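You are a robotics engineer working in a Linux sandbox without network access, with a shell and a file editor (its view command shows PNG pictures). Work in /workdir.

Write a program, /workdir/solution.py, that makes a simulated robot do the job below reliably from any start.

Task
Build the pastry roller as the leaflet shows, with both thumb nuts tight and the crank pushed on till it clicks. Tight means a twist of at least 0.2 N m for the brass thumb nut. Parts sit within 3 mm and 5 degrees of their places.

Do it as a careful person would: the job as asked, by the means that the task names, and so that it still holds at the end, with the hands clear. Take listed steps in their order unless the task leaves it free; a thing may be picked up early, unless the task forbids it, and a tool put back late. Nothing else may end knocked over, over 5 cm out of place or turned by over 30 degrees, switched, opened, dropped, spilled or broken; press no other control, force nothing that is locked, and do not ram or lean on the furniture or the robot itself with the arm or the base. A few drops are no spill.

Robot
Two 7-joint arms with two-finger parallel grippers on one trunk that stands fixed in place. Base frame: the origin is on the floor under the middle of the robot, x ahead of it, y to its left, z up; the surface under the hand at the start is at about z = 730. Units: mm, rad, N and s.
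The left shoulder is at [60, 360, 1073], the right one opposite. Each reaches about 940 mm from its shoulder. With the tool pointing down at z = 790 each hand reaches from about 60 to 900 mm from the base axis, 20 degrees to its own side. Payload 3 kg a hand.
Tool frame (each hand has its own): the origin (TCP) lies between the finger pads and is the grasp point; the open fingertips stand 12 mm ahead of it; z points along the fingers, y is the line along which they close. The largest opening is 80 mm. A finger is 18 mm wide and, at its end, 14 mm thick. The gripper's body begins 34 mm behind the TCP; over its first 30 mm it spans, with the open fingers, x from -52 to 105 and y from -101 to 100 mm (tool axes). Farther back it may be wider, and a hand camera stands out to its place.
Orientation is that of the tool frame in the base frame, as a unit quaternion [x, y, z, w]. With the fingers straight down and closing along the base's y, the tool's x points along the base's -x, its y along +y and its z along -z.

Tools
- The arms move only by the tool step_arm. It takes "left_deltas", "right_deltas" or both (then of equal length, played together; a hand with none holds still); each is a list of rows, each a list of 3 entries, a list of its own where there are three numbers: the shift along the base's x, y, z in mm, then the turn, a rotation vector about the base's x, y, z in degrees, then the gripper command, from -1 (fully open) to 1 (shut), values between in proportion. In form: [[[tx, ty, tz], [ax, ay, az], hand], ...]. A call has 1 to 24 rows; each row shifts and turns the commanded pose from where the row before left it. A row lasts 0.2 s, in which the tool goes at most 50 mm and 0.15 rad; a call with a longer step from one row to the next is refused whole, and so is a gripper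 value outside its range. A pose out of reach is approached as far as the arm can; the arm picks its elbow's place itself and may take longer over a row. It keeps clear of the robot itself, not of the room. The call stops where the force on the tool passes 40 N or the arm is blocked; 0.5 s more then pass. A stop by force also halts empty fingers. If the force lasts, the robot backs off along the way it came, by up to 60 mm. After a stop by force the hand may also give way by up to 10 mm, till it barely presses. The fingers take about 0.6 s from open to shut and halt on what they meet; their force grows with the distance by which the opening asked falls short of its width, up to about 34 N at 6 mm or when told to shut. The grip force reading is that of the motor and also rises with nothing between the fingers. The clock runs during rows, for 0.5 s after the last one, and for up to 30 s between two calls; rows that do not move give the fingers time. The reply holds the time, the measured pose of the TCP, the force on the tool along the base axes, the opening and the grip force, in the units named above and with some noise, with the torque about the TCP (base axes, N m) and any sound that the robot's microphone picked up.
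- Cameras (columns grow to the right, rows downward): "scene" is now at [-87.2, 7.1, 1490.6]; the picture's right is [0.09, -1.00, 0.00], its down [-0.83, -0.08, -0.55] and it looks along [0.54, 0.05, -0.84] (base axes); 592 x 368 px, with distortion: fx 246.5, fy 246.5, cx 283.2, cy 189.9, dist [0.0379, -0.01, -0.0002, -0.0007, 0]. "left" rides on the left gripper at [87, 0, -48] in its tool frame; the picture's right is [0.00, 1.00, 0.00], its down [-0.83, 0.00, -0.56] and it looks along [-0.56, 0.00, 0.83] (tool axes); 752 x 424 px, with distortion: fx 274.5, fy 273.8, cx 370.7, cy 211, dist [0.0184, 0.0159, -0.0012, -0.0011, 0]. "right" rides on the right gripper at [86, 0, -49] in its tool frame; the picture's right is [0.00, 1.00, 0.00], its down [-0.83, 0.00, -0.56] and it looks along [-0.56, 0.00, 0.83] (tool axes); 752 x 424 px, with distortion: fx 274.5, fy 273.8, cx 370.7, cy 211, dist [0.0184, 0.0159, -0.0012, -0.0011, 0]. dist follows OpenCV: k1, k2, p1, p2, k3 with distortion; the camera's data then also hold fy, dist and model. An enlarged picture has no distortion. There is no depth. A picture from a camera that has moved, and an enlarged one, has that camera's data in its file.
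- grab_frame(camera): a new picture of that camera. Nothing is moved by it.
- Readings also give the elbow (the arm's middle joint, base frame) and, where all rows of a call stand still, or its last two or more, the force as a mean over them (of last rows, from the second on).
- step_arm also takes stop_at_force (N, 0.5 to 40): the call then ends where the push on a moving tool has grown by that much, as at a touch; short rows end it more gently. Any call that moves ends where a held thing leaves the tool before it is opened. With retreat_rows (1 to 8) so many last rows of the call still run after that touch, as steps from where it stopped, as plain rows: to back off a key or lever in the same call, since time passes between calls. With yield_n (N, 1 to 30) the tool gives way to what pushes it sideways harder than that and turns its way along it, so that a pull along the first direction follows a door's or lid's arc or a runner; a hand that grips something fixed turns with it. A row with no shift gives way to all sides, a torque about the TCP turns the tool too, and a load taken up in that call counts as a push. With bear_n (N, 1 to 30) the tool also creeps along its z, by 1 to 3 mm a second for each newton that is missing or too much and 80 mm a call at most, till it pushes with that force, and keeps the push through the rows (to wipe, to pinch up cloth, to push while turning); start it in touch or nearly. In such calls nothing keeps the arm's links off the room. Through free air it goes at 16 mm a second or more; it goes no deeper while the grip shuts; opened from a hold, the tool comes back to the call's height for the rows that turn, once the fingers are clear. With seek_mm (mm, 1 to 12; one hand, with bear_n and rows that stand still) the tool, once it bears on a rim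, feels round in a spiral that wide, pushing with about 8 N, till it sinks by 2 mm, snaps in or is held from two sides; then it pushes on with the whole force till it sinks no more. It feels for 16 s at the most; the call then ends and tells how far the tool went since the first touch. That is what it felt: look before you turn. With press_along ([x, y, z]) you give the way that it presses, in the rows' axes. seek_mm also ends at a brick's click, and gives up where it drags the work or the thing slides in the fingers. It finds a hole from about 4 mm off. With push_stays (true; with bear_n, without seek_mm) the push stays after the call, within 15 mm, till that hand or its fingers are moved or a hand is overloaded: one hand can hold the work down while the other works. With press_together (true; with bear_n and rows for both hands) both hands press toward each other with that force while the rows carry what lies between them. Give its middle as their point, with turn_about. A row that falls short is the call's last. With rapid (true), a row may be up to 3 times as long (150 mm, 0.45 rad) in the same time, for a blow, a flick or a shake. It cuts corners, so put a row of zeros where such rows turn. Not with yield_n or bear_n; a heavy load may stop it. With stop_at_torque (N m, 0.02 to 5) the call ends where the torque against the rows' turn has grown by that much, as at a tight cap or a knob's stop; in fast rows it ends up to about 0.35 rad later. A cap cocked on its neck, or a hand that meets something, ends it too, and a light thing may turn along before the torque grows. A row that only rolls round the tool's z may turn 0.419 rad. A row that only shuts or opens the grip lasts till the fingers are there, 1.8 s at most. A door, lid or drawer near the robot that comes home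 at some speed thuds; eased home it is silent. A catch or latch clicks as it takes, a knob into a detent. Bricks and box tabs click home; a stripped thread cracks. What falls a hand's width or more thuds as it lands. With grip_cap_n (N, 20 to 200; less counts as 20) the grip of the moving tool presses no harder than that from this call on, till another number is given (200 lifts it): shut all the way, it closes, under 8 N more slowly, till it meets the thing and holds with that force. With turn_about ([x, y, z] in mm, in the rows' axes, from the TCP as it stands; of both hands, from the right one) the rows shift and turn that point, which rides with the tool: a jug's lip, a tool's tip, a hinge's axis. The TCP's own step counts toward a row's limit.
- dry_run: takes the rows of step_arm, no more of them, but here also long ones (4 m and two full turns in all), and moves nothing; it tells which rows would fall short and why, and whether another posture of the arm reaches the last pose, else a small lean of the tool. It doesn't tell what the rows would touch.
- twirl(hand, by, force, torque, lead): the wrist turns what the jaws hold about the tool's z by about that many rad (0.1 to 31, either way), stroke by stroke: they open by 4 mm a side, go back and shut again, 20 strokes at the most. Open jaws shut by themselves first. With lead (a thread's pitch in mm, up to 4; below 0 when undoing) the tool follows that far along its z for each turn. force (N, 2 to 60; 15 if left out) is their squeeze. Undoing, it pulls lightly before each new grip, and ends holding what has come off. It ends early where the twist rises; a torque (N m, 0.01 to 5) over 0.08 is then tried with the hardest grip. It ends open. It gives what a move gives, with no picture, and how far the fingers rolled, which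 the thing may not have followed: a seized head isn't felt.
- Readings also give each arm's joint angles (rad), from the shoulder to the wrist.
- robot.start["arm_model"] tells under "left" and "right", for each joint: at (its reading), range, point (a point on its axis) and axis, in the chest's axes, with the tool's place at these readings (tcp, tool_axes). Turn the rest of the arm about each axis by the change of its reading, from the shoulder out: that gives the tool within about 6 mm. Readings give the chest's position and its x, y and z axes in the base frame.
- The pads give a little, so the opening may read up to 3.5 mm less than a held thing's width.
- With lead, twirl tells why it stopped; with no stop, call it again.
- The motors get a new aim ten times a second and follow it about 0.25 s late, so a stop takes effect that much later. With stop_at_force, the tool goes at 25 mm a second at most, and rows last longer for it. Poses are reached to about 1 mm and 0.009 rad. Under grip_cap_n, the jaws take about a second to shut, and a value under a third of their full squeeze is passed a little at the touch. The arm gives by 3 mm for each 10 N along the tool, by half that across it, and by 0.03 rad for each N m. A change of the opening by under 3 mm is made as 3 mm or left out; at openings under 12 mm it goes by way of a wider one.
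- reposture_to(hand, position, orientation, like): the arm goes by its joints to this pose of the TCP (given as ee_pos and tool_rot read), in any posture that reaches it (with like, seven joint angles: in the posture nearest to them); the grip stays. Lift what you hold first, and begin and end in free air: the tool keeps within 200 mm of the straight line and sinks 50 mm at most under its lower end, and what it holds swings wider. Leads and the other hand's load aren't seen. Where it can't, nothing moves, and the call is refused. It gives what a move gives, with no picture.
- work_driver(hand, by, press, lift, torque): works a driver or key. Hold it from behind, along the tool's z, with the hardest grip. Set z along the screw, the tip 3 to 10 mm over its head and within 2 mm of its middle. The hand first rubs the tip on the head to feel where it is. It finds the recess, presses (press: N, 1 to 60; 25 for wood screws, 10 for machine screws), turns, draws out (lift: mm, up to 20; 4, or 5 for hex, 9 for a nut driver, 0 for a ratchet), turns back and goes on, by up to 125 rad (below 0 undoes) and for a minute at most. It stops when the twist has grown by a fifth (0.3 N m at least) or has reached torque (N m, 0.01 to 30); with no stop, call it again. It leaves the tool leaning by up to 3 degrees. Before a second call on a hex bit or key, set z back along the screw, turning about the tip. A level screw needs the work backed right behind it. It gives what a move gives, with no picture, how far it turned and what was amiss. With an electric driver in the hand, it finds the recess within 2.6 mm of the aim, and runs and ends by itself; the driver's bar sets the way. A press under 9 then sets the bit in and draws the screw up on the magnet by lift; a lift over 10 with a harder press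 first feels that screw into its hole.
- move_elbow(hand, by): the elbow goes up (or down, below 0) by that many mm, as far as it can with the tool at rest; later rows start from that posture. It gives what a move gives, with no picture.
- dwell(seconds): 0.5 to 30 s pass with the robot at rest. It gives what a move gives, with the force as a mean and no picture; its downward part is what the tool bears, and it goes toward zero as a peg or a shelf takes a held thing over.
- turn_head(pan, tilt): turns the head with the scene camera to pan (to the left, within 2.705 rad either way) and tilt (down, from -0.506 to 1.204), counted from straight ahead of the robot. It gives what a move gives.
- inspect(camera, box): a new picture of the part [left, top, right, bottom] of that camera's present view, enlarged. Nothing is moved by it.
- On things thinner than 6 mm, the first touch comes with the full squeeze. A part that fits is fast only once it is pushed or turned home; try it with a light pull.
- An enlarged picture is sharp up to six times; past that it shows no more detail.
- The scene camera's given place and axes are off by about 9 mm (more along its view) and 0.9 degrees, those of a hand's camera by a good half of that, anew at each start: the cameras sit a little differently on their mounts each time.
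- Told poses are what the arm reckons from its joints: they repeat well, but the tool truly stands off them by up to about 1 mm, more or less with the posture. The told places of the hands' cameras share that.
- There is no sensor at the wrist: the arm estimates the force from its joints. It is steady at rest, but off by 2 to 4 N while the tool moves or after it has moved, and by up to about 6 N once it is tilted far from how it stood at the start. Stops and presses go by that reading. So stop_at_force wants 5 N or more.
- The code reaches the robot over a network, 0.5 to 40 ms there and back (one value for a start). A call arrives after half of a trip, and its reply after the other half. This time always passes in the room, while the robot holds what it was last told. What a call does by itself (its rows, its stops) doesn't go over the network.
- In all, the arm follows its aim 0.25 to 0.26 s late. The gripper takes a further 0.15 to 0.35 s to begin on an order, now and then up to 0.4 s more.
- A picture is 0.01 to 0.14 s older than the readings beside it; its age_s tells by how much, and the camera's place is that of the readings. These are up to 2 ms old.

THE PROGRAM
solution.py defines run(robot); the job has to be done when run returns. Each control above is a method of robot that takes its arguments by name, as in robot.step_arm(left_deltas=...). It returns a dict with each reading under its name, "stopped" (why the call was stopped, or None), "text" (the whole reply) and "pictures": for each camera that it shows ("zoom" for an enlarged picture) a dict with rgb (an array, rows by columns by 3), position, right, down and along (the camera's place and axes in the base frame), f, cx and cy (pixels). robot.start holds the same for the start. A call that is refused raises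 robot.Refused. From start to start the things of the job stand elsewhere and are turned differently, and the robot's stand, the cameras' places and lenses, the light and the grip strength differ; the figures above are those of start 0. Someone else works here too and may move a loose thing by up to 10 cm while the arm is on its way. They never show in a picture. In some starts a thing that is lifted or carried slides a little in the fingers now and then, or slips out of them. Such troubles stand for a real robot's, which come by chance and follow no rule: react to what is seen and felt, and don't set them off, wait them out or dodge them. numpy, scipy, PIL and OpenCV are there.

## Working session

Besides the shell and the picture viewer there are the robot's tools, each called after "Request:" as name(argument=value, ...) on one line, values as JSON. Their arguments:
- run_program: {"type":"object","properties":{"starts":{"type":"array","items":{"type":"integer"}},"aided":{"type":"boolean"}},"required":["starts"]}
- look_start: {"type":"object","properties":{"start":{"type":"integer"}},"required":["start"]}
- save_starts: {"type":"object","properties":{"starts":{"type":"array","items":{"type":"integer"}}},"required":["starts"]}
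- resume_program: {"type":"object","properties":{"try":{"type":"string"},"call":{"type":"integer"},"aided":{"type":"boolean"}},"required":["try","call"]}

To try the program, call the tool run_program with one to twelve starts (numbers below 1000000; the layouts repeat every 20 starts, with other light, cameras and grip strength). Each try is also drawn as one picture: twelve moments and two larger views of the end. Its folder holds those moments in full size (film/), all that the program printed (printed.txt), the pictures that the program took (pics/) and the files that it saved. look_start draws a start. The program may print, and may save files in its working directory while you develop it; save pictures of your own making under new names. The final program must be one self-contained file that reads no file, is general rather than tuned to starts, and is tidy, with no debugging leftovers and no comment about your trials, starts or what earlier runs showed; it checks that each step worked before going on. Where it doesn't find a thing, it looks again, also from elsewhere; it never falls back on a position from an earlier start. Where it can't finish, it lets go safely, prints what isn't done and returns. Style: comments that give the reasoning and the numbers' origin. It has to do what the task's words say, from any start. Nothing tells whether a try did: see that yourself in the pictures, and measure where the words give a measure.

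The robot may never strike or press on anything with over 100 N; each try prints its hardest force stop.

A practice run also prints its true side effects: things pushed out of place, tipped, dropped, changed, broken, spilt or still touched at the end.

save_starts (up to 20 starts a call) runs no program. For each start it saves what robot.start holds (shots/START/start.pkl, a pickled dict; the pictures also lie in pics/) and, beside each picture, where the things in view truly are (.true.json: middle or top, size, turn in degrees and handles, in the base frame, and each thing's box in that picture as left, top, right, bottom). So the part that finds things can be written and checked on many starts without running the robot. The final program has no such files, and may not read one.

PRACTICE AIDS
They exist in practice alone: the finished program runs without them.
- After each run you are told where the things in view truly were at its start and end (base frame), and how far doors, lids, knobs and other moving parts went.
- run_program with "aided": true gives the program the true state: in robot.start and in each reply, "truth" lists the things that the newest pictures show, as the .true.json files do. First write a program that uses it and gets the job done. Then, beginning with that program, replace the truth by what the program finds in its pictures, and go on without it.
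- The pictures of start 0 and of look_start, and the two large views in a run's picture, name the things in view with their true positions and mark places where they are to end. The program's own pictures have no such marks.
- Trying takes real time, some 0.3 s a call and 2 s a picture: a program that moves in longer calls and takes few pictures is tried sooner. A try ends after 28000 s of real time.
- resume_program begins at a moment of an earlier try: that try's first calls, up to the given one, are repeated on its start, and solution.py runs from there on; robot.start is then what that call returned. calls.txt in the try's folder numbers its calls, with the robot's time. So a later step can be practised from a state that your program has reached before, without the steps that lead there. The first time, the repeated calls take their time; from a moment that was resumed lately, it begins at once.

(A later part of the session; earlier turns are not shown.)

```bash
cd /workdir; ls; wc -l src/*.py dev/*.py; cat src/10_geometry.py src/20_things.py
```

```text
dev
pics
runs
shots
solution.py
src
start0
  184 src/10_geometry.py
  151 src/20_things.py
  191 src/30_fit.py
  180 src/40_find.py
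   97 src/45_world.py
   75 src/50_arm.py
  210 src/60_hand.py
  162 src/70_plan.py
    7 dev/build.py
   32 dev/data.py
   37 dev/h0.py
   50 dev/h1.py
   26 dev/ikfit.py
   31 dev/layouts.py
   43 dev/measure.py
   13 dev/mont.py
   40 dev/shapefit.py
   36 dev/shapes2.py
   14 dev/t_arm.py
   19 dev/t_col.py
   15 dev/t_find.py
   19 dev/t_parts.py
   28 dev/t_plan.py
   13 dev/t_show.py
   24 dev/util.py
   54 dev/x_collect.py
 1751 total
import itertools
import math

import cv2
import numpy as np
from scipy.spatial.transform import Rotation

# ---------------------------------------------------------------- frames

X, Y, Z = np.eye(3)


def unit(v):
    return v / np.linalg.norm(v, axis=-1, keepdims=True)


def spin(rotvec):
    return cv2.Rodrigues(np.asarray(rotvec, float))[0]


def turn(axis, degrees):
    return spin(np.asarray(axis) * math.radians(degrees))


def rotvec(R):
    return Rotation.from_matrix(R).as_rotvec()


def angle(a, b):
    """Degrees between two directions."""
    return math.degrees(math.atan2(np.linalg.norm(np.cross(a, b)), np.dot(a, b)))


def frame(p=(0, 0, 0), R=np.eye(3)):
    T = np.eye(4)
    T[:3, :3], T[:3, 3] = R, p
    return T


def inverse(T):
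    return np.linalg.inv(T)


def carry(T, points):
    """Points moved by a pose; a stack of poses gives a stack of results."""
    shift = T[:3, 3] if T.ndim == 2 else T[:, None, :3, 3]
    return np.asarray(points, float) @ np.swapaxes(T[..., :3, :3], -1, -2) + shift


def shifted(T, by):
    """A pose moved without turning; stacks of poses or of shifts give a stack."""
    by = np.asarray(by, float)
    out = T + np.zeros(by.shape[:-1] + (4, 4))
    out[..., :3, 3] += by
    return out


def backed(tools, by):
    """Tools drawn back along their fingers."""
    return shifted(tools, -by * tools[..., :3, 2])


def lean_of(tools):
    """Degrees by which tools point away from straight down."""
    return np.degrees(np.arccos(np.clip(-tools[..., 2, 2], -1, 1)))


def downward(yaw, lean=0.0):
    """A tool that points down; a lean above 0 raises the side with the camera."""
    return turn(Z, yaw) @ turn(Y, lean) @ np.diag([-1.0, 1.0, -1.0])


def heading(v):
    return math.degrees(math.atan2(v[1], v[0]))


def span(a, b, step):
    """Evenly spaced values from a to b, both ends included, at most a step apart."""
    return np.linspace(a, b, max(2, math.ceil(np.linalg.norm(np.subtract(b, a)) / step) + 1))


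# ---------------------------------------------------------------- solids


class Box:
    def __init__(self, x, y, z):
        self.low, self.high = np.array([x, y, z], float).T

    def distance(self, p):
        d = np.abs(p - (self.low + self.high) / 2) - (self.high - self.low) / 2
        return np.linalg.norm(np.maximum(d, 0), axis=-1) + np.minimum(d.max(-1), 0)

    def hides(self, p, ray):
        """Whether the solid lies between each point p and p + ray."""
        ray = np.where(np.abs(ray) < 1e-9, 1e-9, ray)
        a, b = (self.low + 0.1 - p) / ray, (self.high - 0.1 - p) / ray
        return np.maximum(np.minimum(a, b).max(1), 0) < np.minimum(np.maximum(a, b).min(1), 1)

    def corners(self):
        return np.array(list(itertools.product(*zip(self.low, self.high))))

    def edges(self, step):
        return [line(a, b, step) for a, b in itertools.combinations(self.corners(), 2) if np.count_nonzero(a - b) == 1]

    def skin(self, step):
        grid = np.array(list(itertools.product(*(span(a, b, step) for a, b in zip(self.low, self.high)))))
        return grid[self.distance(grid) > -1e-6]


class Cylinder:
    """Runs along coordinate axis number k, through the point at, from ends[0] to ends[1]."""

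    def __init__(self, k, at, radius, ends):
        self.k, self.radius, self.ends = k, radius, sorted(ends)
        self.axis = np.eye(3)[k]
        self.at = np.array(at, float) * (1 - self.axis)

    def distance(self, p):
        d = np.stack([np.linalg.norm((p - self.at) * (1 - self.axis), axis=-1) - self.radius,
                      np.maximum(self.ends[0] - p[..., self.k], p[..., self.k] - self.ends[1])], -1)
        return np.linalg.norm(np.maximum(d, 0), axis=-1) + np.minimum(d.max(-1), 0)

    def hides(self, p, ray):
        o, d = (p - self.at) * (1 - self.axis), ray * (1 - self.axis)
        a, b = (d * d).sum(1) + 1e-9, (o * d).sum(1)
        root = np.sqrt(np.maximum(b * b - a * ((o * o).sum(1) - (self.radius - 0.1) ** 2), 0))
        along = np.where(np.abs(ray[:, self.k]) < 1e-9, 1e-9, ray[:, self.k])
        s, t = (self.ends[0] + 0.1 - p[:, self.k]) / along, (self.ends[1] - 0.1 - p[:, self.k]) / along
        enter = np.maximum(np.maximum((-b - root) / a, np.minimum(s, t)), 0)
        return enter < np.minimum(np.minimum((root - b) / a, np.maximum(s, t)), 1)

    def rim(self, where, step, radius=None):
        return circle(self.at + where * self.axis, self.k, radius or self.radius, step)

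    def edges(self, step):
        return [self.rim(end, step) for end in self.ends]

    def outline(self, eye, step):
        """The two lines along which the eye sees the round side end."""
        out = (eye - self.at) * (1 - self.axis)
        cos = self.radius / max(np.linalg.norm(out), self.radius + 1e-6)
        out = unit(out + 1e-9 * (1 - self.axis))
        feet = [self.at + self.radius * (cos * out + s * math.sqrt(1 - cos ** 2) * np.cross(self.axis, out)) for s in (-1, 1)]
        return [line(f + self.ends[0] * self.axis, f + self.ends[1] * self.axis, step) for f in feet]

    def skin(self, step):
        return np.vstack([self.rim(where, step)[:, :3] for where in span(*self.ends, step)])


def line(a, b, step):
    """Rows of point and tangent along a straight edge."""
    a, b = np.array(a, float), np.array(b, float)
    n = max(1, round(np.linalg.norm(b - a) / step))
    return np.hstack([a + np.outer((np.arange(n) + 0.5) / n, b - a), np.tile(unit(b - a), (n, 1))])


def circle(centre, k, radius, step):
    u, v = np.eye(3)[(k + 1) % 3], np.eye(3)[(k + 2) % 3]
    t = np.linspace(0, 2 * np.pi, 4 * max(3, round(np.pi * radius / step / 2)), endpoint=False)[:, None]
    return np.hstack([centre + radius * (np.cos(t) * u + np.sin(t) * v), np.cos(t) * v - np.sin(t) * u])


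class Shape:
    """Solids less cuts, with the edges that a camera sees of them; marks are further edges."""

    def __init__(self, solids, cuts=(), marks=(), step=2.0):
        self.solids, self.cuts, self.step = list(solids), list(cuts), step
        sharp = np.vstack([e for s in self.solids + self.cuts for e in s.edges(step)])
        self.sharp = np.vstack([sharp[np.abs(self.distance(sharp[:, :3])) < 0.05], *marks])
        self.skin = np.vstack([s.skin(max(5.0, 1.5 * step)) for s in self.solids])
        self.radius = np.linalg.norm(self.skin, axis=1).max()

    def distance(self, p):
        d = np.min([s.distance(p) for s in self.solids], 0)
        return np.max([d] + [-c.distance(p) for c in self.cuts], 0)

    def hides(self, p, eye):
        return np.any([s.hides(p, eye - p) for s in self.solids], 0)

    def seen_from(self, eye):
        round_sides = [e for s in self.solids if isinstance(s, Cylinder) for e in s.outline(eye, self.step)]
        edges = np.vstack([self.sharp, *round_sides])
        return edges[~self.hides(edges[:, :3], eye)]


# ---------------------------------------------------------------- the hand and the parts
# All sizes are in mm, measured on the things themselves unless the robot's data give them.

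TABLE, BOARD_TOP = 730.0, 738.0


def hand_solids(opening):
    """The gripper in its tool frame, with the fingers this far apart."""
    fingers = [Box((-half, half), sorted(side * (opening / 2 + np.array(y))), z) for side in (-1, 1)
               for half, y, z in ((9, (0, 14.5), (-6, 12)), (10, (6, 21), (-15, -6)), (11, (9, 26), (-35, -15)))]
    return fingers + [Box((-19, 19), (-101, 101), (-55, -35)),      # the body's narrow front
                      Box((-32, 32), (-104, 104), (-130, -55)),     # its back, with the cable
                      Box((-53, -19), (-16, 16), (-88, -50)),       # a box on the side without the camera
                      Box((32, 76), (-5, 5), (-102, -72)),          # the camera's boom
                      Box((72, 109), (-12.5, 12.5), (-89, -54))]    # the camera


class Grasp:
    """The tool's pose in a part's frame, the part's width there, and how little the grasp is liked."""

    def __init__(self, pose, width, cost):
        self.pose, self.width, self.cost = pose, width, cost


def pinches(closing, width, centres, cost, turns, first=-Z):
    """Grasps that close along one line and come from directions turned about it, the camera on either side."""
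    grasps = []
    for centre, degrees, side in itertools.product(np.array(centres, float), turns, (1, -1)):
        y, z = side * closing, turn(closing, degrees) @ first
        grasps.append(Grasp(frame(centre, np.column_stack([np.cross(y, z), y, z])), width, cost))
    return grasps


def all_round(closing, width, centres, cost, first=-Z):
    """Such grasps from every side, each with its grasp point in the half that the hand comes to first."""
    return [g for g in pinches(closing, width, centres, cost, range(0, 360, 10), first)
            if g.pose[:3, 3] @ g.pose[:3, 2] < 1]


class Kind:
    """A sort of thing.

    rests: the ways it can lie, as (its axis that then points up, its origin's height, the yaw
    after which it looks the same), the way it stands in the roller first.
    twins: the turns that leave it unchanged.
    patch: the point in it where its colour is.
    """

    def __init__(self, name, colour, shape, rests, twins=(np.eye(3),), grasps=(), count=1, patch=(0, 0, 0)):
        self.name, self.colour, self.shape, self.count, self.patch = name, colour, shape, count, patch
        self.twins = np.array([frame(R=R) for R in twins])
        self.rests = [(frame(height * Z, Rotation.align_vectors([Z], [up])[0].as_matrix()), period)
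                      for up, height, period in rests]
        self.grasps = [g for g in grasps if self.fits_in_hand(g)]

    def fits_in_hand(self, grasp):
        skin = carry(inverse(grasp.pose), self.shape.skin)
        return min(s.distance(skin).min() for s in hand_solids(grasp.width + 8)) > 0.5


def block(name, colour, height, notches):
    """An 18 x 58 bearing block with two holes for the rods; notches lists the faces (1: top) that have one."""
    h = height / 2
    cuts = [Cylinder(2, (0, y, 0), 4.7, (-h, h)) for y in (-20, 20)]
    cuts += [Cylinder(0, (0, 0, face * h), 6.5, (-9, 9)) for face in notches]
    marks = [line((-9, y, face * h), (9, y, face * h), 1) for face in notches for y in (-6.5, 6.5)]
    twins = [np.eye(3), turn(Z, 180)]
    rests = [(Z, h, 180), (X, 9, 360), (Y, 29, 360), (-Z, h, 180)]
    if len(notches) == 2:
        twins += [turn(X, 180), turn(Y, 180)]
        rests = [(Z, h, 180), (X, 9, 180), (Y, 29, 180)]
    # A grasp point 4 mm inside gives 16 mm of pad; on a lying block 1 mm must do, to keep off the table.
    levels = (4 - h, h - 4)
    grasps = (all_round(X, 18, [(0, 0, z) for z in levels], 0)
              + all_round(X, 18, [(0, y, z) for y in (-16, 16) for z in levels] + [(0, -25, 0), (0, 25, 0)], 2)
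              + all_round(Y, 58, [(0, 0, z) for z in levels], 1)
              + all_round(Y, 58, [(x, 0, z) for x in (-8, 8) for z in (0, *levels)], 2)
              + all_round(Z, height, [(x, y, 0) for x in (-8, 8) for y in (-14, 14)], 3, X))
    return Kind(name, colour, Shape([Box((-9, 9), (-29, 29), (-h, h))], cuts, marks, 1.0), rests, twins, grasps, 2)


def roller(name, colour, shaft):
    """A roller along y; the steel one has a longer shaft toward -y, which takes the crank."""
    solids = [Cylinder(1, (0, 0, 0), 20, (-59, 59)), Cylinder(1, (0, 0, 0), 6, (60, 82.5)),
              Cylinder(1, (0, 0, 0), 6, (-87 if shaft else -82.5, -60))]
    solids += [Cylinder(1, (0, 0, 0), 5, (-103.5, -87))] * shaft
    grasps = pinches(X, 40, [(0, 0, 2)], 0, range(-30, 31, 10))
    return Kind(name, colour, Shape(solids, step=1.5), [(Z, 20, 360 if shaft else 180)],
                [np.eye(3)] + [turn(Z, 180)] * (not shaft), grasps)


def top_plate():
    holes = [Cylinder(2, (x, y, 0), 4.7, (0, 5.5)) for x in (-20, 20) for y in (-70, 70)]
    shape = Shape([Box((-29, 29), (-81, 81), (0, 5.5)), Box((-6.5, 6.5), (-25.5, 25.5), (5.5, 24))], holes, step=1.5)
    grasps = pinches(X, 13, [(0, 0, 20), (0, 0, 23)], 0, range(-40, 41, 10))
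    return Kind("top plate", "red", shape, [(Z, 0, 180)], [np.eye(3), turn(Z, 180)], grasps)


def thumb_nut():
    body, collar = Cylinder(2, (0, 0, 0), 12.9, (-4, 10)), Cylinder(2, (0, 0, 0), 7, (-10, -4))
    shape = Shape([body, collar], marks=[body.rim(10, 1, 4.5), collar.rim(-10, 1, 4.5)], step=1.0)
    twins = [turn(Z, a) for a in range(0, 360, 15)]
    middle = all_round(Y, 25.5, [(0, 0, 6), (0, 0, 0)], 0)
    aside = all_round(Y, 25.5, [(x, 0, z) for x in (-5, 5) for z in (0, 6)], 1)
    grasps = [Grasp(frame(R=R) @ g.pose, g.width, g.cost) for g in middle for R in twins[:12]]
    grasps += [Grasp(frame(R=R) @ g.pose, g.width, g.cost) for g in aside for R in twins[:12:2]]
    return Kind("thumb nut", "brass", shape, [(Z, 10, 1), (X, 12.9, 360), (-Z, 10, 1)], twins, grasps, 2)


def crank():
    """Its origin is the mouth of the bore, which opens toward +y."""
    hub = Cylinder(1, (0, 0, 0), 11, (-25, 0))
    solids = [hub, Box((8, 58.5), (-25, -18), (-6.7, 6.7)), Cylinder(1, (53.5, 0, 0), 11, (-62.6, -29))]
    shape = Shape(solids, marks=[hub.rim(0, 1, 7.5), circle((53.5, -66, 0), 1, 8, 1)], step=1.0)
    grasps = []
    for up in (1, -1):
        # On the hub the hand leans away from the roller, with its camera on the outside.
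        on_hub = pinches(X, 22, [(0, -8, 5.5 * up)], 0, [up * a for a in (10, 15, 20)], -up * Z)
        grasps += [g for g in on_hub if g.pose[1, 0] < 0]
        grasps += pinches(Y, 7, [(27, -21.5, 5.5 * up)], 1, range(-20, 21, 10), -up * Z)
        grasps += pinches(X, 22, [(53.5, -42, 6 * up)], 2, range(-40, 41, 10), -up * Z)
    return Kind("crank", "dark", shape, [(Z, 11, 360), (-Z, 11, 360)], grasps=grasps, patch=(53.5, -46, 0))


# Heights over the base's underside. The long rods, near left and far right, are the threaded ones.
BASE_TOP, SHORT_ROD, LONG_ROD = 16.0, 123.0, 137.0


def base():
    """Its white label lies on the side -x."""
    rods = [Cylinder(2, (x, y, 0), 3.9, (BASE_TOP, (LONG_ROD if x * y < 0 else SHORT_ROD) - 2.3))
            for x in (-20, 20) for y in (-70, 70)]
    marks = [rod.rim(rod.ends[1] + 2.3, 0.7, 2.7) for rod in rods]
    marks += [line((-42.6, -50, BASE_TOP), (-42.6, 50, BASE_TOP), 2)]
    marks += [line((-42.6, y, BASE_TOP), (-56, y, BASE_TOP), 2) for y in (-50, 50)]
    # The plate's edges are rounded, so its outline is that of a slightly lower box.
    return Kind("base", "red", Shape([Box((-58, 58), (-94.3, 94.3), (3, 14.5)), *rods], marks=marks), [(Z, 0, 360)])


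SEAT = block("bronze seat block", "gold", 28, [1])
SPACER = block("white spacer block", "light", 41.5, [1, -1])
COVER = block("black cover block", "dark", 26, [-1])
WOOD, STEEL = roller("wooden roller", "gold", False), roller("steel roller", "light", True)
PLATE, NUT, CRANK, BASE = top_plate(), thumb_nut(), crank(), base()
PARTS = [WOOD, STEEL, PLATE, CRANK, SEAT, SPACER, COVER, NUT]

# The board's origin is the middle of its top. The leaflet is an A3 sheet that leans back on a stand;
# its origin is the middle of its lower edge, about level with the board's top.
BOARD = Shape([Box((-170, 170), (-400, 400), (TABLE - BOARD_TOP, 0))], step=8.0)
LEAFLET, LEAFLET_LEAN = Shape([Box((0, 0.5), (-210, 210), (0, 297))], step=6.0), turn(Y, 30)
```

```bash
cd /workdir; cat src/30_fit.py
```

```text
# ---------------------------------------------------------------- pictures and edge fitting


EDGE = 0.6      # a step in square-root brightness that is half believed: some 13 grey levels at mid grey


class View:
    """One undistorted picture, with the camera's pose as told and the mount that corrects it."""

    def __init__(self, picture, mount, blockers=()):
        self.rgb = picture["rgb"].astype(np.float32)
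        self.f, self.centre = picture["f"], np.array([picture["cx"], picture["cy"]])
        axes = np.column_stack([picture["right"], picture["down"], picture["along"]])
        self.told = frame(picture["position"], Rotation.from_matrix(axes).as_matrix())
        self.mount, self.blockers, self.blurs, self.fields = mount, list(blockers), {}, {}
        self.size = np.array(self.rgb.shape[1::-1])

    @property
    def pose(self):
        return self.told @ self.mount

    def project(self, points):
        p = carry(inverse(self.pose), points)
        return self.centre + self.f * p[..., :2] / np.maximum(p[..., 2:], 1.0)

    def inside(self, uv, margin=2):
        return np.all((uv > margin) & (uv < self.size - 1 - margin), -1)

    def on_plane(self, uv, z):
        pose = self.pose
        uv = np.asarray(uv, float)
        ray = np.concatenate([(uv - self.centre) / self.f, np.ones_like(uv[..., :1])], -1) @ pose[:3, :3].T
        return pose[:3, 3] + ray * (z - pose[2, 3]) / np.minimum(ray[..., 2:], -1e-3)

    def scale(self, point):
        """Pixels per mm at a point."""
        return self.f / max(carry(inverse(self.pose), point)[2], 1.0)

    def blurred(self, sigma):
        """Square-root brightness, which evens out the grain and shows the edges of dark parts."""
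        level = max(0, round(2 * math.log2(max(sigma, 0.1) / 0.8)))
        if level not in self.blurs:
            self.blurs[level] = cv2.GaussianBlur(np.sqrt(self.rgb + 8), (0, 0), 0.8 * 2 ** (level / 2))
        return self.blurs[level], 0.8 * 2 ** (level / 2)

    def edge_field(self, sigma):
        """Per pixel, the doubled direction of the edge there; its length goes toward 1 for a clear edge."""
        image, sigma = self.blurred(sigma)
        if sigma not in self.fields:
            gy, gx = np.multiply(np.gradient(image, axis=(0, 1)), 2.5 * sigma)
            field = np.dstack([(gx * gx - gy * gy).sum(2), 2 * (gx * gy).sum(2)])
            field /= (gx * gx + gy * gy).sum(2, keepdims=True) + EDGE ** 2
            field = cv2.GaussianBlur(field, (0, 0), sigma)
            field[[0, -1]] = field[:, [0, -1]] = 0
            self.fields[sigma] = field
        return self.fields[sigma]

    def hidden(self, points, others=()):
        eye = self.pose[:3, 3]
        out = np.zeros(len(points), bool)
        for shape, T in self.blockers + list(others):
            back = inverse(T)
            out |= shape.hides(carry(back, points), carry(back, eye))
        return out

    def edges_of(self, shape, T, others=()):
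        """The shape's visible edge points, their pixels and the edge's normals in the picture."""
        edges = shape.seen_from(carry(inverse(T), self.pose[:3, 3]))
        points = carry(T, edges[:, :3])
        uv = self.project(points)
        along = self.project(points + 0.1 * edges[:, 3:] @ T[:3, :3].T) - uv
        keep = self.inside(uv) & (np.linalg.norm(along, axis=1) > 0.02 * self.scale(T[:3, 3]))
        keep[keep] = ~self.hidden(points[keep], others)
        return points[keep], uv[keep], unit(along[keep])[:, ::-1] * [1, -1]


def sample(image, uv):
    uv = uv.astype(np.float32)
    return cv2.remap(image, uv[..., 0], uv[..., 1], cv2.INTER_LINEAR, borderMode=cv2.BORDER_REPLICATE)


class Match:
    """For each visible edge point of a shape, the picture's edge within reach mm of it."""

    def __init__(self, view, shape, T, reach, others=()):
        points, uv, self.normal = view.edges_of(shape, T, others)
        self.view, self.local = view, carry(inverse(T), points)
        self.reach = max(reach * view.scale(T[:3, 3]), 2.0)
        self.found, self.weight, self.miss = uv, np.zeros(len(uv)), np.zeros(len(uv))
        if not len(uv):
            return
        image, sigma = view.blurred(self.reach / 6)
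        offsets = np.linspace(-1.25, 1.25, 31) * self.reach
        across = uv[:, None] + offsets[None, :, None] * self.normal[:, None]
        along = 1.5 * sigma * self.normal[:, None, ::-1] * [1, -1]
        rows = [sample(image, across + k * along) for k in (-1, 0, 1)]
        # Slopes are scaled to the height of the step behind them; change along the edge counts against it.
        slope = np.linalg.norm(np.gradient(sum(rows) / 3, offsets, axis=1), axis=2) * 2.5 * sigma
        askew = np.linalg.norm(rows[2] - rows[0], axis=2) / 3 * 2.5
        slope = np.maximum(slope - 0.5 * askew, 0)
        peak = (slope[:, 1:-1] >= slope[:, :-2]) & (slope[:, 1:-1] > slope[:, 2:])
        strength = slope[:, 1:-1] ** 2 / (slope[:, 1:-1] ** 2 + EDGE ** 2)
        merit = peak * strength * slope[:, 1:-1] ** 0.3 * np.exp(-(offsets[1:-1] / self.reach) ** 2)
        i, k = np.arange(len(uv)), merit.argmax(1) + 1
        a, b, c = slope[i, k - 1], slope[i, k], slope[i, k + 1]
        self.miss = offsets[k] + (offsets[1] - offsets[0]) * np.clip((a - c) / (2 * (a - 2 * b + c) - 1e-9), -1, 1)
        self.found = uv + self.miss[:, None] * self.normal
        self.weight = (peak * strength)[i, k - 1]

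    def support(self):
        """Per point, how well an edge of the picture lies right on it."""
        return self.weight * np.exp(-(2 * self.miss / self.reach) ** 2)

    def equations(self, T):
        """Weighted misses in mm, and their change with the thing's pose and with the camera's mount."""
        pose, f = self.view.pose, self.view.f
        points = carry(T, self.local)
        p = carry(inverse(pose), points)
        miss = ((self.found - self.view.centre - f * p[:, :2] / p[:, 2:]) * self.normal).sum(1)
        weight = np.sqrt(self.weight) / (1 + (3 * miss / self.reach) ** 2)
        g = np.column_stack([self.normal, -(self.normal * p[:, :2]).sum(1) / p[:, 2]]) * weight[:, None]
        world = g @ pose[:3, :3].T
        return (weight * miss * p[:, 2] / f, np.hstack([world, np.cross(points - T[:3, 3], world)]),
                -np.hstack([g, np.cross(p, g)]))


def nudged(T, step):
    return frame(T[:3, 3] + step[:3], spin(step[3:6]) @ T[:3, :3])


def gap_between(T, other):
    return np.r_[other[:3, 3] - T[:3, 3], rotvec(other[:3, :3] @ T[:3, :3].T)]


def fit(shape, T, views, reaches, trust, others=(), axes=np.eye(3)):
    """Pull a pose onto the pictures' edges. trust is how far, in mm and degrees about the given
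    axes, the first pose may be off. Returns the pose and the share of its edges that are there."""
    first = T
    # Neighbouring edge points err together, so each counts as if it were 1 mm off.
    hold = np.diag(1 / (np.array(trust) * np.repeat([1, np.pi / 180], 3))) @ np.kron(np.eye(2), axes.T)
    for reach in reaches:
        matches = [Match(view, shape, T, reach, others) for view in views]
        for _ in range(4):
            parts = [m.equations(T) for m in matches]
            J = np.vstack([p[1] for p in parts] + [hold])
            miss = np.concatenate([p[0] for p in parts] + [hold @ gap_between(T, first)])
            T = nudged(T, np.linalg.solve(J.T @ J, J.T @ miss))
    return T, support(shape, T, views, others)


def support(shape, T, views, others=(), reach=1.5):
    """The share of the edges that are there. Those of the worst direction count for half,
    as a long straight edge or a ribbed surface answers for one direction of any shape."""
    found, wanted = 0.0, 15.0
    for match in (Match(view, shape, T, reach, others) for view in views):
        n, there = match.normal, match.support()
        worst = np.linalg.eigvals(np.linalg.solve(n.T @ n + 2 * np.eye(2), (n.T * there) @ n)).real.min()
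        found += (there.sum() + worst * len(n)) / 2
        wanted += len(n)
    return found / wanted


def search(shape, poses, radius, tolerance, views, others=()):
    """Slide each pose about on its level; return the shifted poses and how well each one's edges then fit."""
    steps = span(-radius, radius, 1.4 * tolerance)
    shifts = np.array([(x, y, 0) for x in steps for y in steps if math.hypot(x, y) <= 1.1 * radius])
    scores, counts = np.zeros((len(poses), len(shifts))), np.full(len(poses), 10.0)
    for view, (k, T) in itertools.product(views, enumerate(poses)):
        points, _, normal = view.edges_of(shape, T, others)
        if len(points):
            some = np.linspace(0, len(points) - 1, min(len(points), 90)).astype(int)
            nx, ny = normal[some].T
            field = view.edge_field(tolerance * view.scale(T[:3, 3]) / 2)
            found = sample(field, view.project(points[some] + shifts[:, None]))
            scores[k] += found[..., 0] @ (nx * nx - ny * ny) + found[..., 1] @ (2 * nx * ny)
            counts[k] += len(some)
    return shifted(np.array(poses), shifts[scores.argmax(1)]), scores.max(1) / counts


def calibrate(shape, T, views):
    """Find a camera's mount, which its views share, along with the pose of a thing seen from many sides."""
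    mount = views[0].mount
    for reach in (12, 12, 8, 8, 5, 3, 2, 2, 1.5, 1, 1):
        matches = [Match(view, shape, T, reach) for view in views]
        for _ in range(4):
            miss, by_pose, by_mount = (np.concatenate(p) for p in zip(*(m.equations(T) for m in matches)))
            J = np.hstack([by_pose, by_mount])
            step = np.linalg.solve(J.T @ J + 1e-3 * np.eye(12), J.T @ miss)
            T = nudged(T, step[:6])
            mount[:] = mount @ frame(step[6:9], spin(step[9:]))
    return T, min(support(shape, T, [view]) for view in views)
```

```bash
cd /workdir; cat src/40_find.py src/45_world.py
```

```text
# ---------------------------------------------------------------- finding things

FLAT = (50, 50, 0.7, 0.3, 0.3, 30)      # how far a pose may give, in mm and degrees, when it rests on a level
FREE = (20, 20, 10, 20, 20, 30)         # and when it may lean or hang anywhere
SEEN, SURE = 0.28, 0.45                 # shares of its edges with which a thing counts as there, and as beyond doubt


def plan_view(views, masks, points):
    """For each point, the share of the views that see it in which their mask is set there."""
    hits, seen = np.zeros(len(points)), np.zeros(len(points))
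    for view, mask in zip(views, masks):
        uv = view.project(points)
        sees = view.inside(uv)
        sees[sees] = ~view.hidden(points[sees])
        u, v = uv[sees].round().astype(int).T
        hits[sees] += mask[v, u]
        seen += sees
    return hits / np.maximum(seen, 1)


def grid(xs, ys, z):
    return np.stack(np.broadcast_arrays(xs[:, None], ys[None], z), -1)


def largest_patch(views, masks, z):
    """The smallest rectangle round the largest patch of a mask on a level: its pose, y along its length, and sides."""
    cells = grid(np.arange(150, 1000, 4.0), np.arange(-700, 700, 4.0), z)
    share = plan_view(views, masks, cells.reshape(-1, 3)).reshape(cells.shape[:2])
    patches = cv2.morphologyEx((share > 0.4).astype(np.uint8), cv2.MORPH_OPEN, np.ones((3, 3), np.uint8))
    count, labels, stats, _ = cv2.connectedComponentsWithStats(patches)
    if count < 2:
        return np.eye(4), np.zeros(2)
    centre, sides, yaw = cv2.minAreaRect(cells[labels == 1 + stats[1:, 4].argmax(), :2].astype(np.float32))
    yaw = (yaw + 90 * (sides[0] > sides[1]) + 90) % 180 - 90
    return frame((*centre, z), turn(Z, yaw)), np.sort(sides)


def colours(view):
    """Masks for the things' colours; light and dark are told against the board."""
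    r, g, b = cv2.split(view.blurred(1)[0] ** 2)
    green = g > 1.12 * np.maximum(r, b)
    # Glare turns the red paint pink, but leaves its green and blue alike, unlike those of brass and wood.
    red = (r > 1.25 * g) & (g - b < 0.35 * (r - g))
    gold = (b < 0.72 * g) & ~green & ~red
    plain, grey = ~(green | red | gold), r + g + b
    grey /= np.median(grey[green] if green.mean() > 0.05 else grey)
    # Seen from straight above, a brass face mirrors the lamp and is all but white.
    return dict(green=green, red=red, gold=gold, brass=gold | (plain & (grey > 1.35)),
                light=plain & (grey > 0.8), dark=plain & (grey < 0.8))


def could_be_part(view, world):
    """Pixels over the board, and those of the steel bench, itself light or dark, near edges of several directions."""
    scale = view.scale(view.on_plane(view.centre, BOARD_TOP))
    field = view.edge_field(0.8 * scale)
    field = cv2.resize(np.dstack([field, np.linalg.norm(field, axis=2)]), None, fx=0.25, fy=0.25, interpolation=cv2.INTER_AREA)
    field = cv2.GaussianBlur(field, (0, 0), 2 * scale)
    busy = cv2.resize(field[..., 2] - np.hypot(field[..., 0], field[..., 1]), tuple(view.size)) > 0.07
    points = view.on_plane(grid(*map(np.arange, view.size), 0)[..., :2].swapaxes(0, 1), BOARD_TOP)
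    return (world.inside_board(points) > 2) | (busy & (world.inside_bench(points) > 0))


def find_board(views):
    T, sides = largest_patch(views, [colours(view)["green"] for view in views], BOARD_TOP)
    if np.abs(sides - (340, 800)).max() > 70:
        raise Trouble("the board wasn't found")
    return fit(BOARD, T, views, (20, 12, 8, 5), FLAT)[0]


def find_leaflet(views, board):
    """It stands behind the board and faces the robot."""
    poses = [board @ frame((245, y, 0), turn(Z, yaw) @ LEAFLET_LEAN) for y in range(-240, 241, 80) for yaw in range(-18, 19, 3)]
    poses, scores = search(LEAFLET, poses, 65, 6, views)
    if scores.max() < 0.3:
        raise Trouble("the leaflet wasn't found")
    return fit(LEAFLET, poses[scores.argmax()], views, (12, 8, 5), (50, 50, 2, 0.5, 0.5, 30))[0]


def find_base(views):
    """It is the largest red thing; its label faces the robot."""
    centre = largest_patch(views, [colours(view)["red"] for view in views], BOARD_TOP + BASE_TOP)[0][:2, 3]
    poses = [frame((*centre, BOARD_TOP), turn(Z, yaw)) for yaw in range(-90, 91, 6)]
    poses, scores = search(BASE.shape, poses, 60, 6, views)
    if scores.max() < 0.2:
        raise Trouble("the base wasn't found")
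    return fit(BASE.shape, poses[scores.argmax()], views, (10, 6, 4), FLAT)[0]


def silhouette(view, solids, margin=0):
    """The pixels that the things cover."""
    mask = np.zeros(view.size[::-1], np.uint8)
    for shape, T in solids:
        for solid in shape.solids:
            points = carry(T, solid.skin(30 if isinstance(solid, Box) else 10))
            if carry(inverse(view.pose), points)[:, 2].min() > 10:
                hull = cv2.convexHull(view.project(points).round().astype(np.int32))
                cv2.fillConvexPoly(mask, hull, 1)
    return cv2.dilate(mask, np.ones((2 * margin + 1,) * 2, np.uint8)) > 0


def laid_flat(kind, T, world):
    """The nearest pose in which the thing rests on the level under it."""
    ways = [(T @ twin, rest) for twin in kind.twins for rest, _ in kind.rests]
    T, rest = max(ways, key=lambda way: way[0][2, :3] @ way[1][2, :3])
    up = T[:3, :3] @ rest[2, :3]
    R = Rotation.align_vectors([Z], [up])[0].as_matrix() @ T[:3, :3]
    return frame((*T[:2, 3], world.level(T[:3, 3]) + rest[2, 3]), R)


def settle(kind, T, views, world, reach, without=None):
    """Fit a loose thing. It rests flat, or else leans, unless the pictures clearly show that it doesn't."""
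    others = world.solids(without)
    free, edges = fit(kind.shape, T, views, (reach, reach, reach / 2, 1.5), FREE, others)
    flat, flat_edges = fit(kind.shape, laid_flat(kind, free, world), views, (3, 1.5, 1.5), FLAT, others)
    # Depth is what pictures tell worst, so a leaning thing is slid along the line of sight till it touches.
    skin = carry(free, kind.shape.skin)
    sight = np.mean([view.pose[:3, 3] for view in views], 0) - free[:3, 3]
    leaning = shifted(free, sight / sight[2] * (world.ground(skin, -2) - skin[:, 2]).max())
    leaning, leaning_edges = fit(kind.shape, leaning, views, (2, 1.5), (20, 20, 0.5, 5, 5, 30), others)
    propped = np.ptp(world.ground(skin)) > 0 or any(s.distance(carry(inverse(P), skin)).min() < 3 for s, P in others)
    return max((flat, flat_edges), (leaning, leaning_edges - (0.04 if propped else 0.2)), (free, edges - 0.2), key=lambda f: f[1])


def locate(kind, seed, radius, views, world, without=None):
    """The pose near a point that fits the pictures best, of all the ways in which the thing can lie."""
    tolerance, others, found = max(2, kind.shape.radius / 20), world.solids(without), []
    rests = [(shifted(rest, world.level(seed) * Z), period) for rest, period in kind.rests]
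    if abs(world.inside_board(seed)) < min(kind.shape.radius, 35):
        # A 58 mm block that has tipped over the board's 8 mm edge leans by 9 to 18 degrees.
        rests += [(shifted(frame(R=turn(X, 14)) @ rest, BOARD_TOP * Z), 360) for rest, _ in kind.rests[:2]]
    for rest, period in rests:
        about = frame(-carry(rest, kind.patch) * [1, 1, 0]) @ rest
        poses = [frame((*seed[:2], 0), turn(Z, yaw)) @ about for yaw in np.arange(0, period, 7.5)]
        poses, scores = search(kind.shape, poses, radius, tolerance, views, others)
        # Most parts look much the same after a half turn, so that is tried as well.
        found += [(scores[k], poses[k]) for k in [scores.argmax()] + [(scores.argmax() + 24) % 48] * (period == 360)]
    found.sort(key=lambda f: -f[0])
    fits = [settle(kind, T, views, world, 2.5 * tolerance, without) for score, T in found[:7] if score > 0.5 * found[0][0]]

    def explained(fitted):
        """A pose that accounts for more edges wins, such as that with the notch where it is seen."""
        return (fitted[1] - 0.25) * sum(len(view.edges_of(kind.shape, fitted[0], others)[0]) for view in views)

    return max(fits, key=explained, default=(np.eye(4), 0))


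def best_views(views, point):
    """Up to three views that have the point well inside them; all of one hand, as the arms disagree by some 2 mm."""
    seeing = [v for v in views if v.inside(v.project(point), 12) and not v.hidden(point[None])[0]]
    seeing.sort(key=lambda v: np.abs(2 * v.project(point) / v.size - 1).max())
    return [v for v in seeing if v.mount is seeing[0].mount][:3]


def find_parts(views, world, wanted):
    """Add the wanted number of each kind to the world, as far as the pictures show them."""
    cells = carry(world.board, grid(np.arange(-204, 300, 4.0), np.arange(-548, 549, 4.0), 14.0))
    masks, room = [colours(view) for view in views], [could_be_part(view, world) for view in views]
    for kind in PARTS:
        known = [silhouette(view, world.solids() + view.blockers + [(LEAFLET, world.leaflet)], 5) for view in views]
        share = plan_view(views, [m[kind.colour] & r & ~k for m, r, k in zip(masks, room, known)], cells.reshape(-1, 3))
        share = cv2.GaussianBlur(share.reshape(cells.shape[:2]), (0, 0), min(kind.shape.radius, 60) / 12)
        found = []
        while wanted[kind] and len(found) < 8 and sum(f[1] > SURE for f in found) < wanted[kind] and share.max() > 0.1:
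            seed = cells[np.unravel_index(share.argmax(), share.shape)]
            share[np.linalg.norm(cells - seed, axis=2) < min(kind.shape.radius, 40)] = 0
            near = best_views(views, seed)
            if near:
                T, edges = locate(kind, seed, min(0.6 * kind.shape.radius + 4, 30), near, world)
                inside = [(silhouette(v, [(kind.shape, T)]), masks[views.index(v)][kind.colour]) for v in near]
                tint = sum((a & b).sum() for a, b in inside) / (sum(a.sum() for a, _ in inside) + 1)
                if tint > 0.3 and world.inside_bench(T[:3, 3]) > 0 and all(np.linalg.norm((T - f[0])[:3, 3]) > 12 for f in found):
                    found.append((T, edges))
                    if edges > SURE:
                        share[kind.shape.distance(carry(inverse(T), cells)) < 12] = 0
                else:
                    found.append((np.eye(4), 0))
        for T, edges in sorted(found, key=lambda f: -f[1])[:wanted[kind]]:
            if edges > SEEN:
                world.things.append(Thing(kind, T))

# ---------------------------------------------------------------- what is known of the bench


class Trouble(Exception):
    """A step didn't work out; it may be tried again."""


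class Thing:
    def __init__(self, kind, pose, built=False):
        self.kind, self.pose, self.built = kind, pose, built

    @property
    def place(self):
        return self.pose[:3, 3]

    @property
    def skin(self):
        return carry(self.pose, self.kind.shape.skin)

    @property
    def solid(self):
        return self.kind.shape, self.pose


class World:
    """The board, the leaflet, the base and every part that lies about or is built in; not those in a hand."""

    def __init__(self):
        self.board = self.leaflet = self.base = None
        self.things = []

    def loose(self, kind=None):
        return [t for t in self.things if not t.built and kind in (None, t.kind)]

    def solids(self, without=None):
        return [t.solid for t in self.things if t is not without]

    def move_base(self, pose):
        """What is built in goes with it."""
        change = pose @ inverse(self.base.pose)
        for thing in self.things:
            if thing.built:
                thing.pose = change @ thing.pose

    def inside_board(self, points):
        """How far points are inside the board's edge, seen from above."""
        p = np.abs(carry(inverse(self.board), points))
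        return np.minimum(170 - p[..., 0], 400 - p[..., 1])

    def inside_bench(self, points):
        """The same for the bench, 1150 mm wide with the board in its middle and 35 mm from its front."""
        p = carry(inverse(self.board), points)
        return np.minimum(p[..., 0] + 205, 575 - np.abs(p[..., 1]))

    def ground(self, points, margin=0.0):
        return np.where(self.inside_board(points) > -margin, BOARD_TOP, TABLE)

    def level(self, point):
        """The height of what a thing at this point rests on."""
        on_base = self.base and np.all(np.abs(carry(inverse(self.base.pose), point)[:2]) < (58, 94))
        return BOARD_TOP + BASE_TOP if on_base else float(self.ground(point))

    def off_leaflet(self, points):
        """At most the distance to the leaflet and to the space behind it, where its stand is."""
        p = carry(inverse(self.leaflet), points)
        return np.maximum(np.maximum(-p[..., 0], points[..., 2] - carry(self.leaflet, 297 * Z)[2]), np.abs(p[..., 1]) - 210)

    def off_walls(self, points):
        """The bench stands in a corner, with one wall at its right and one behind it."""
        p = carry(inverse(self.board), points)
        return np.minimum(p[..., 1] + 575, 475 - p[..., 0])

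    def off_room(self, points):
        """Distance to the fixed things; the leaflet and the walls, less well known, count 8 mm nearer."""
        standing = np.minimum(self.off_leaflet(points), self.off_walls(points)) - 8
        return np.minimum(points[..., 2] - self.ground(points, 4), standing)

    def gap(self, tools, opening, without=None, load=None):
        """For each tool pose, the least distance up to 25 mm between the hand and anything but the one thing.

        load is a shape and its pose in the tool's frame; it counts as part of the hand.
        """
        solids = hand_solids(opening)
        probes = np.vstack([s.corners() for s in solids] + ([carry(load[1], load[0].skin[::3])] if load else []))
        probes = carry(tools, probes)
        gaps = np.minimum(self.off_room(probes).min(1), 25.0)
        low, high, back = probes.min(1) - 25, probes.max(1) + 25, inverse(tools)
        for shape, T in self.solids(without):
            skin = carry(T, shape.skin)
            for k in np.flatnonzero((gaps > 0) & (low < skin.max(0)).all(1) & (high > skin.min(0)).all(1)):
                near = carry(back[k], skin[((skin > low[k]) & (skin < high[k])).all(1)])
                if len(near):
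                    gaps[k] = min(gaps[k], *(s.distance(near).min() for s in solids))
                    if load:
                        gaps[k] = min(gaps[k], load[0].distance(carry(inverse(load[1]), near)).min())
        return gaps
```

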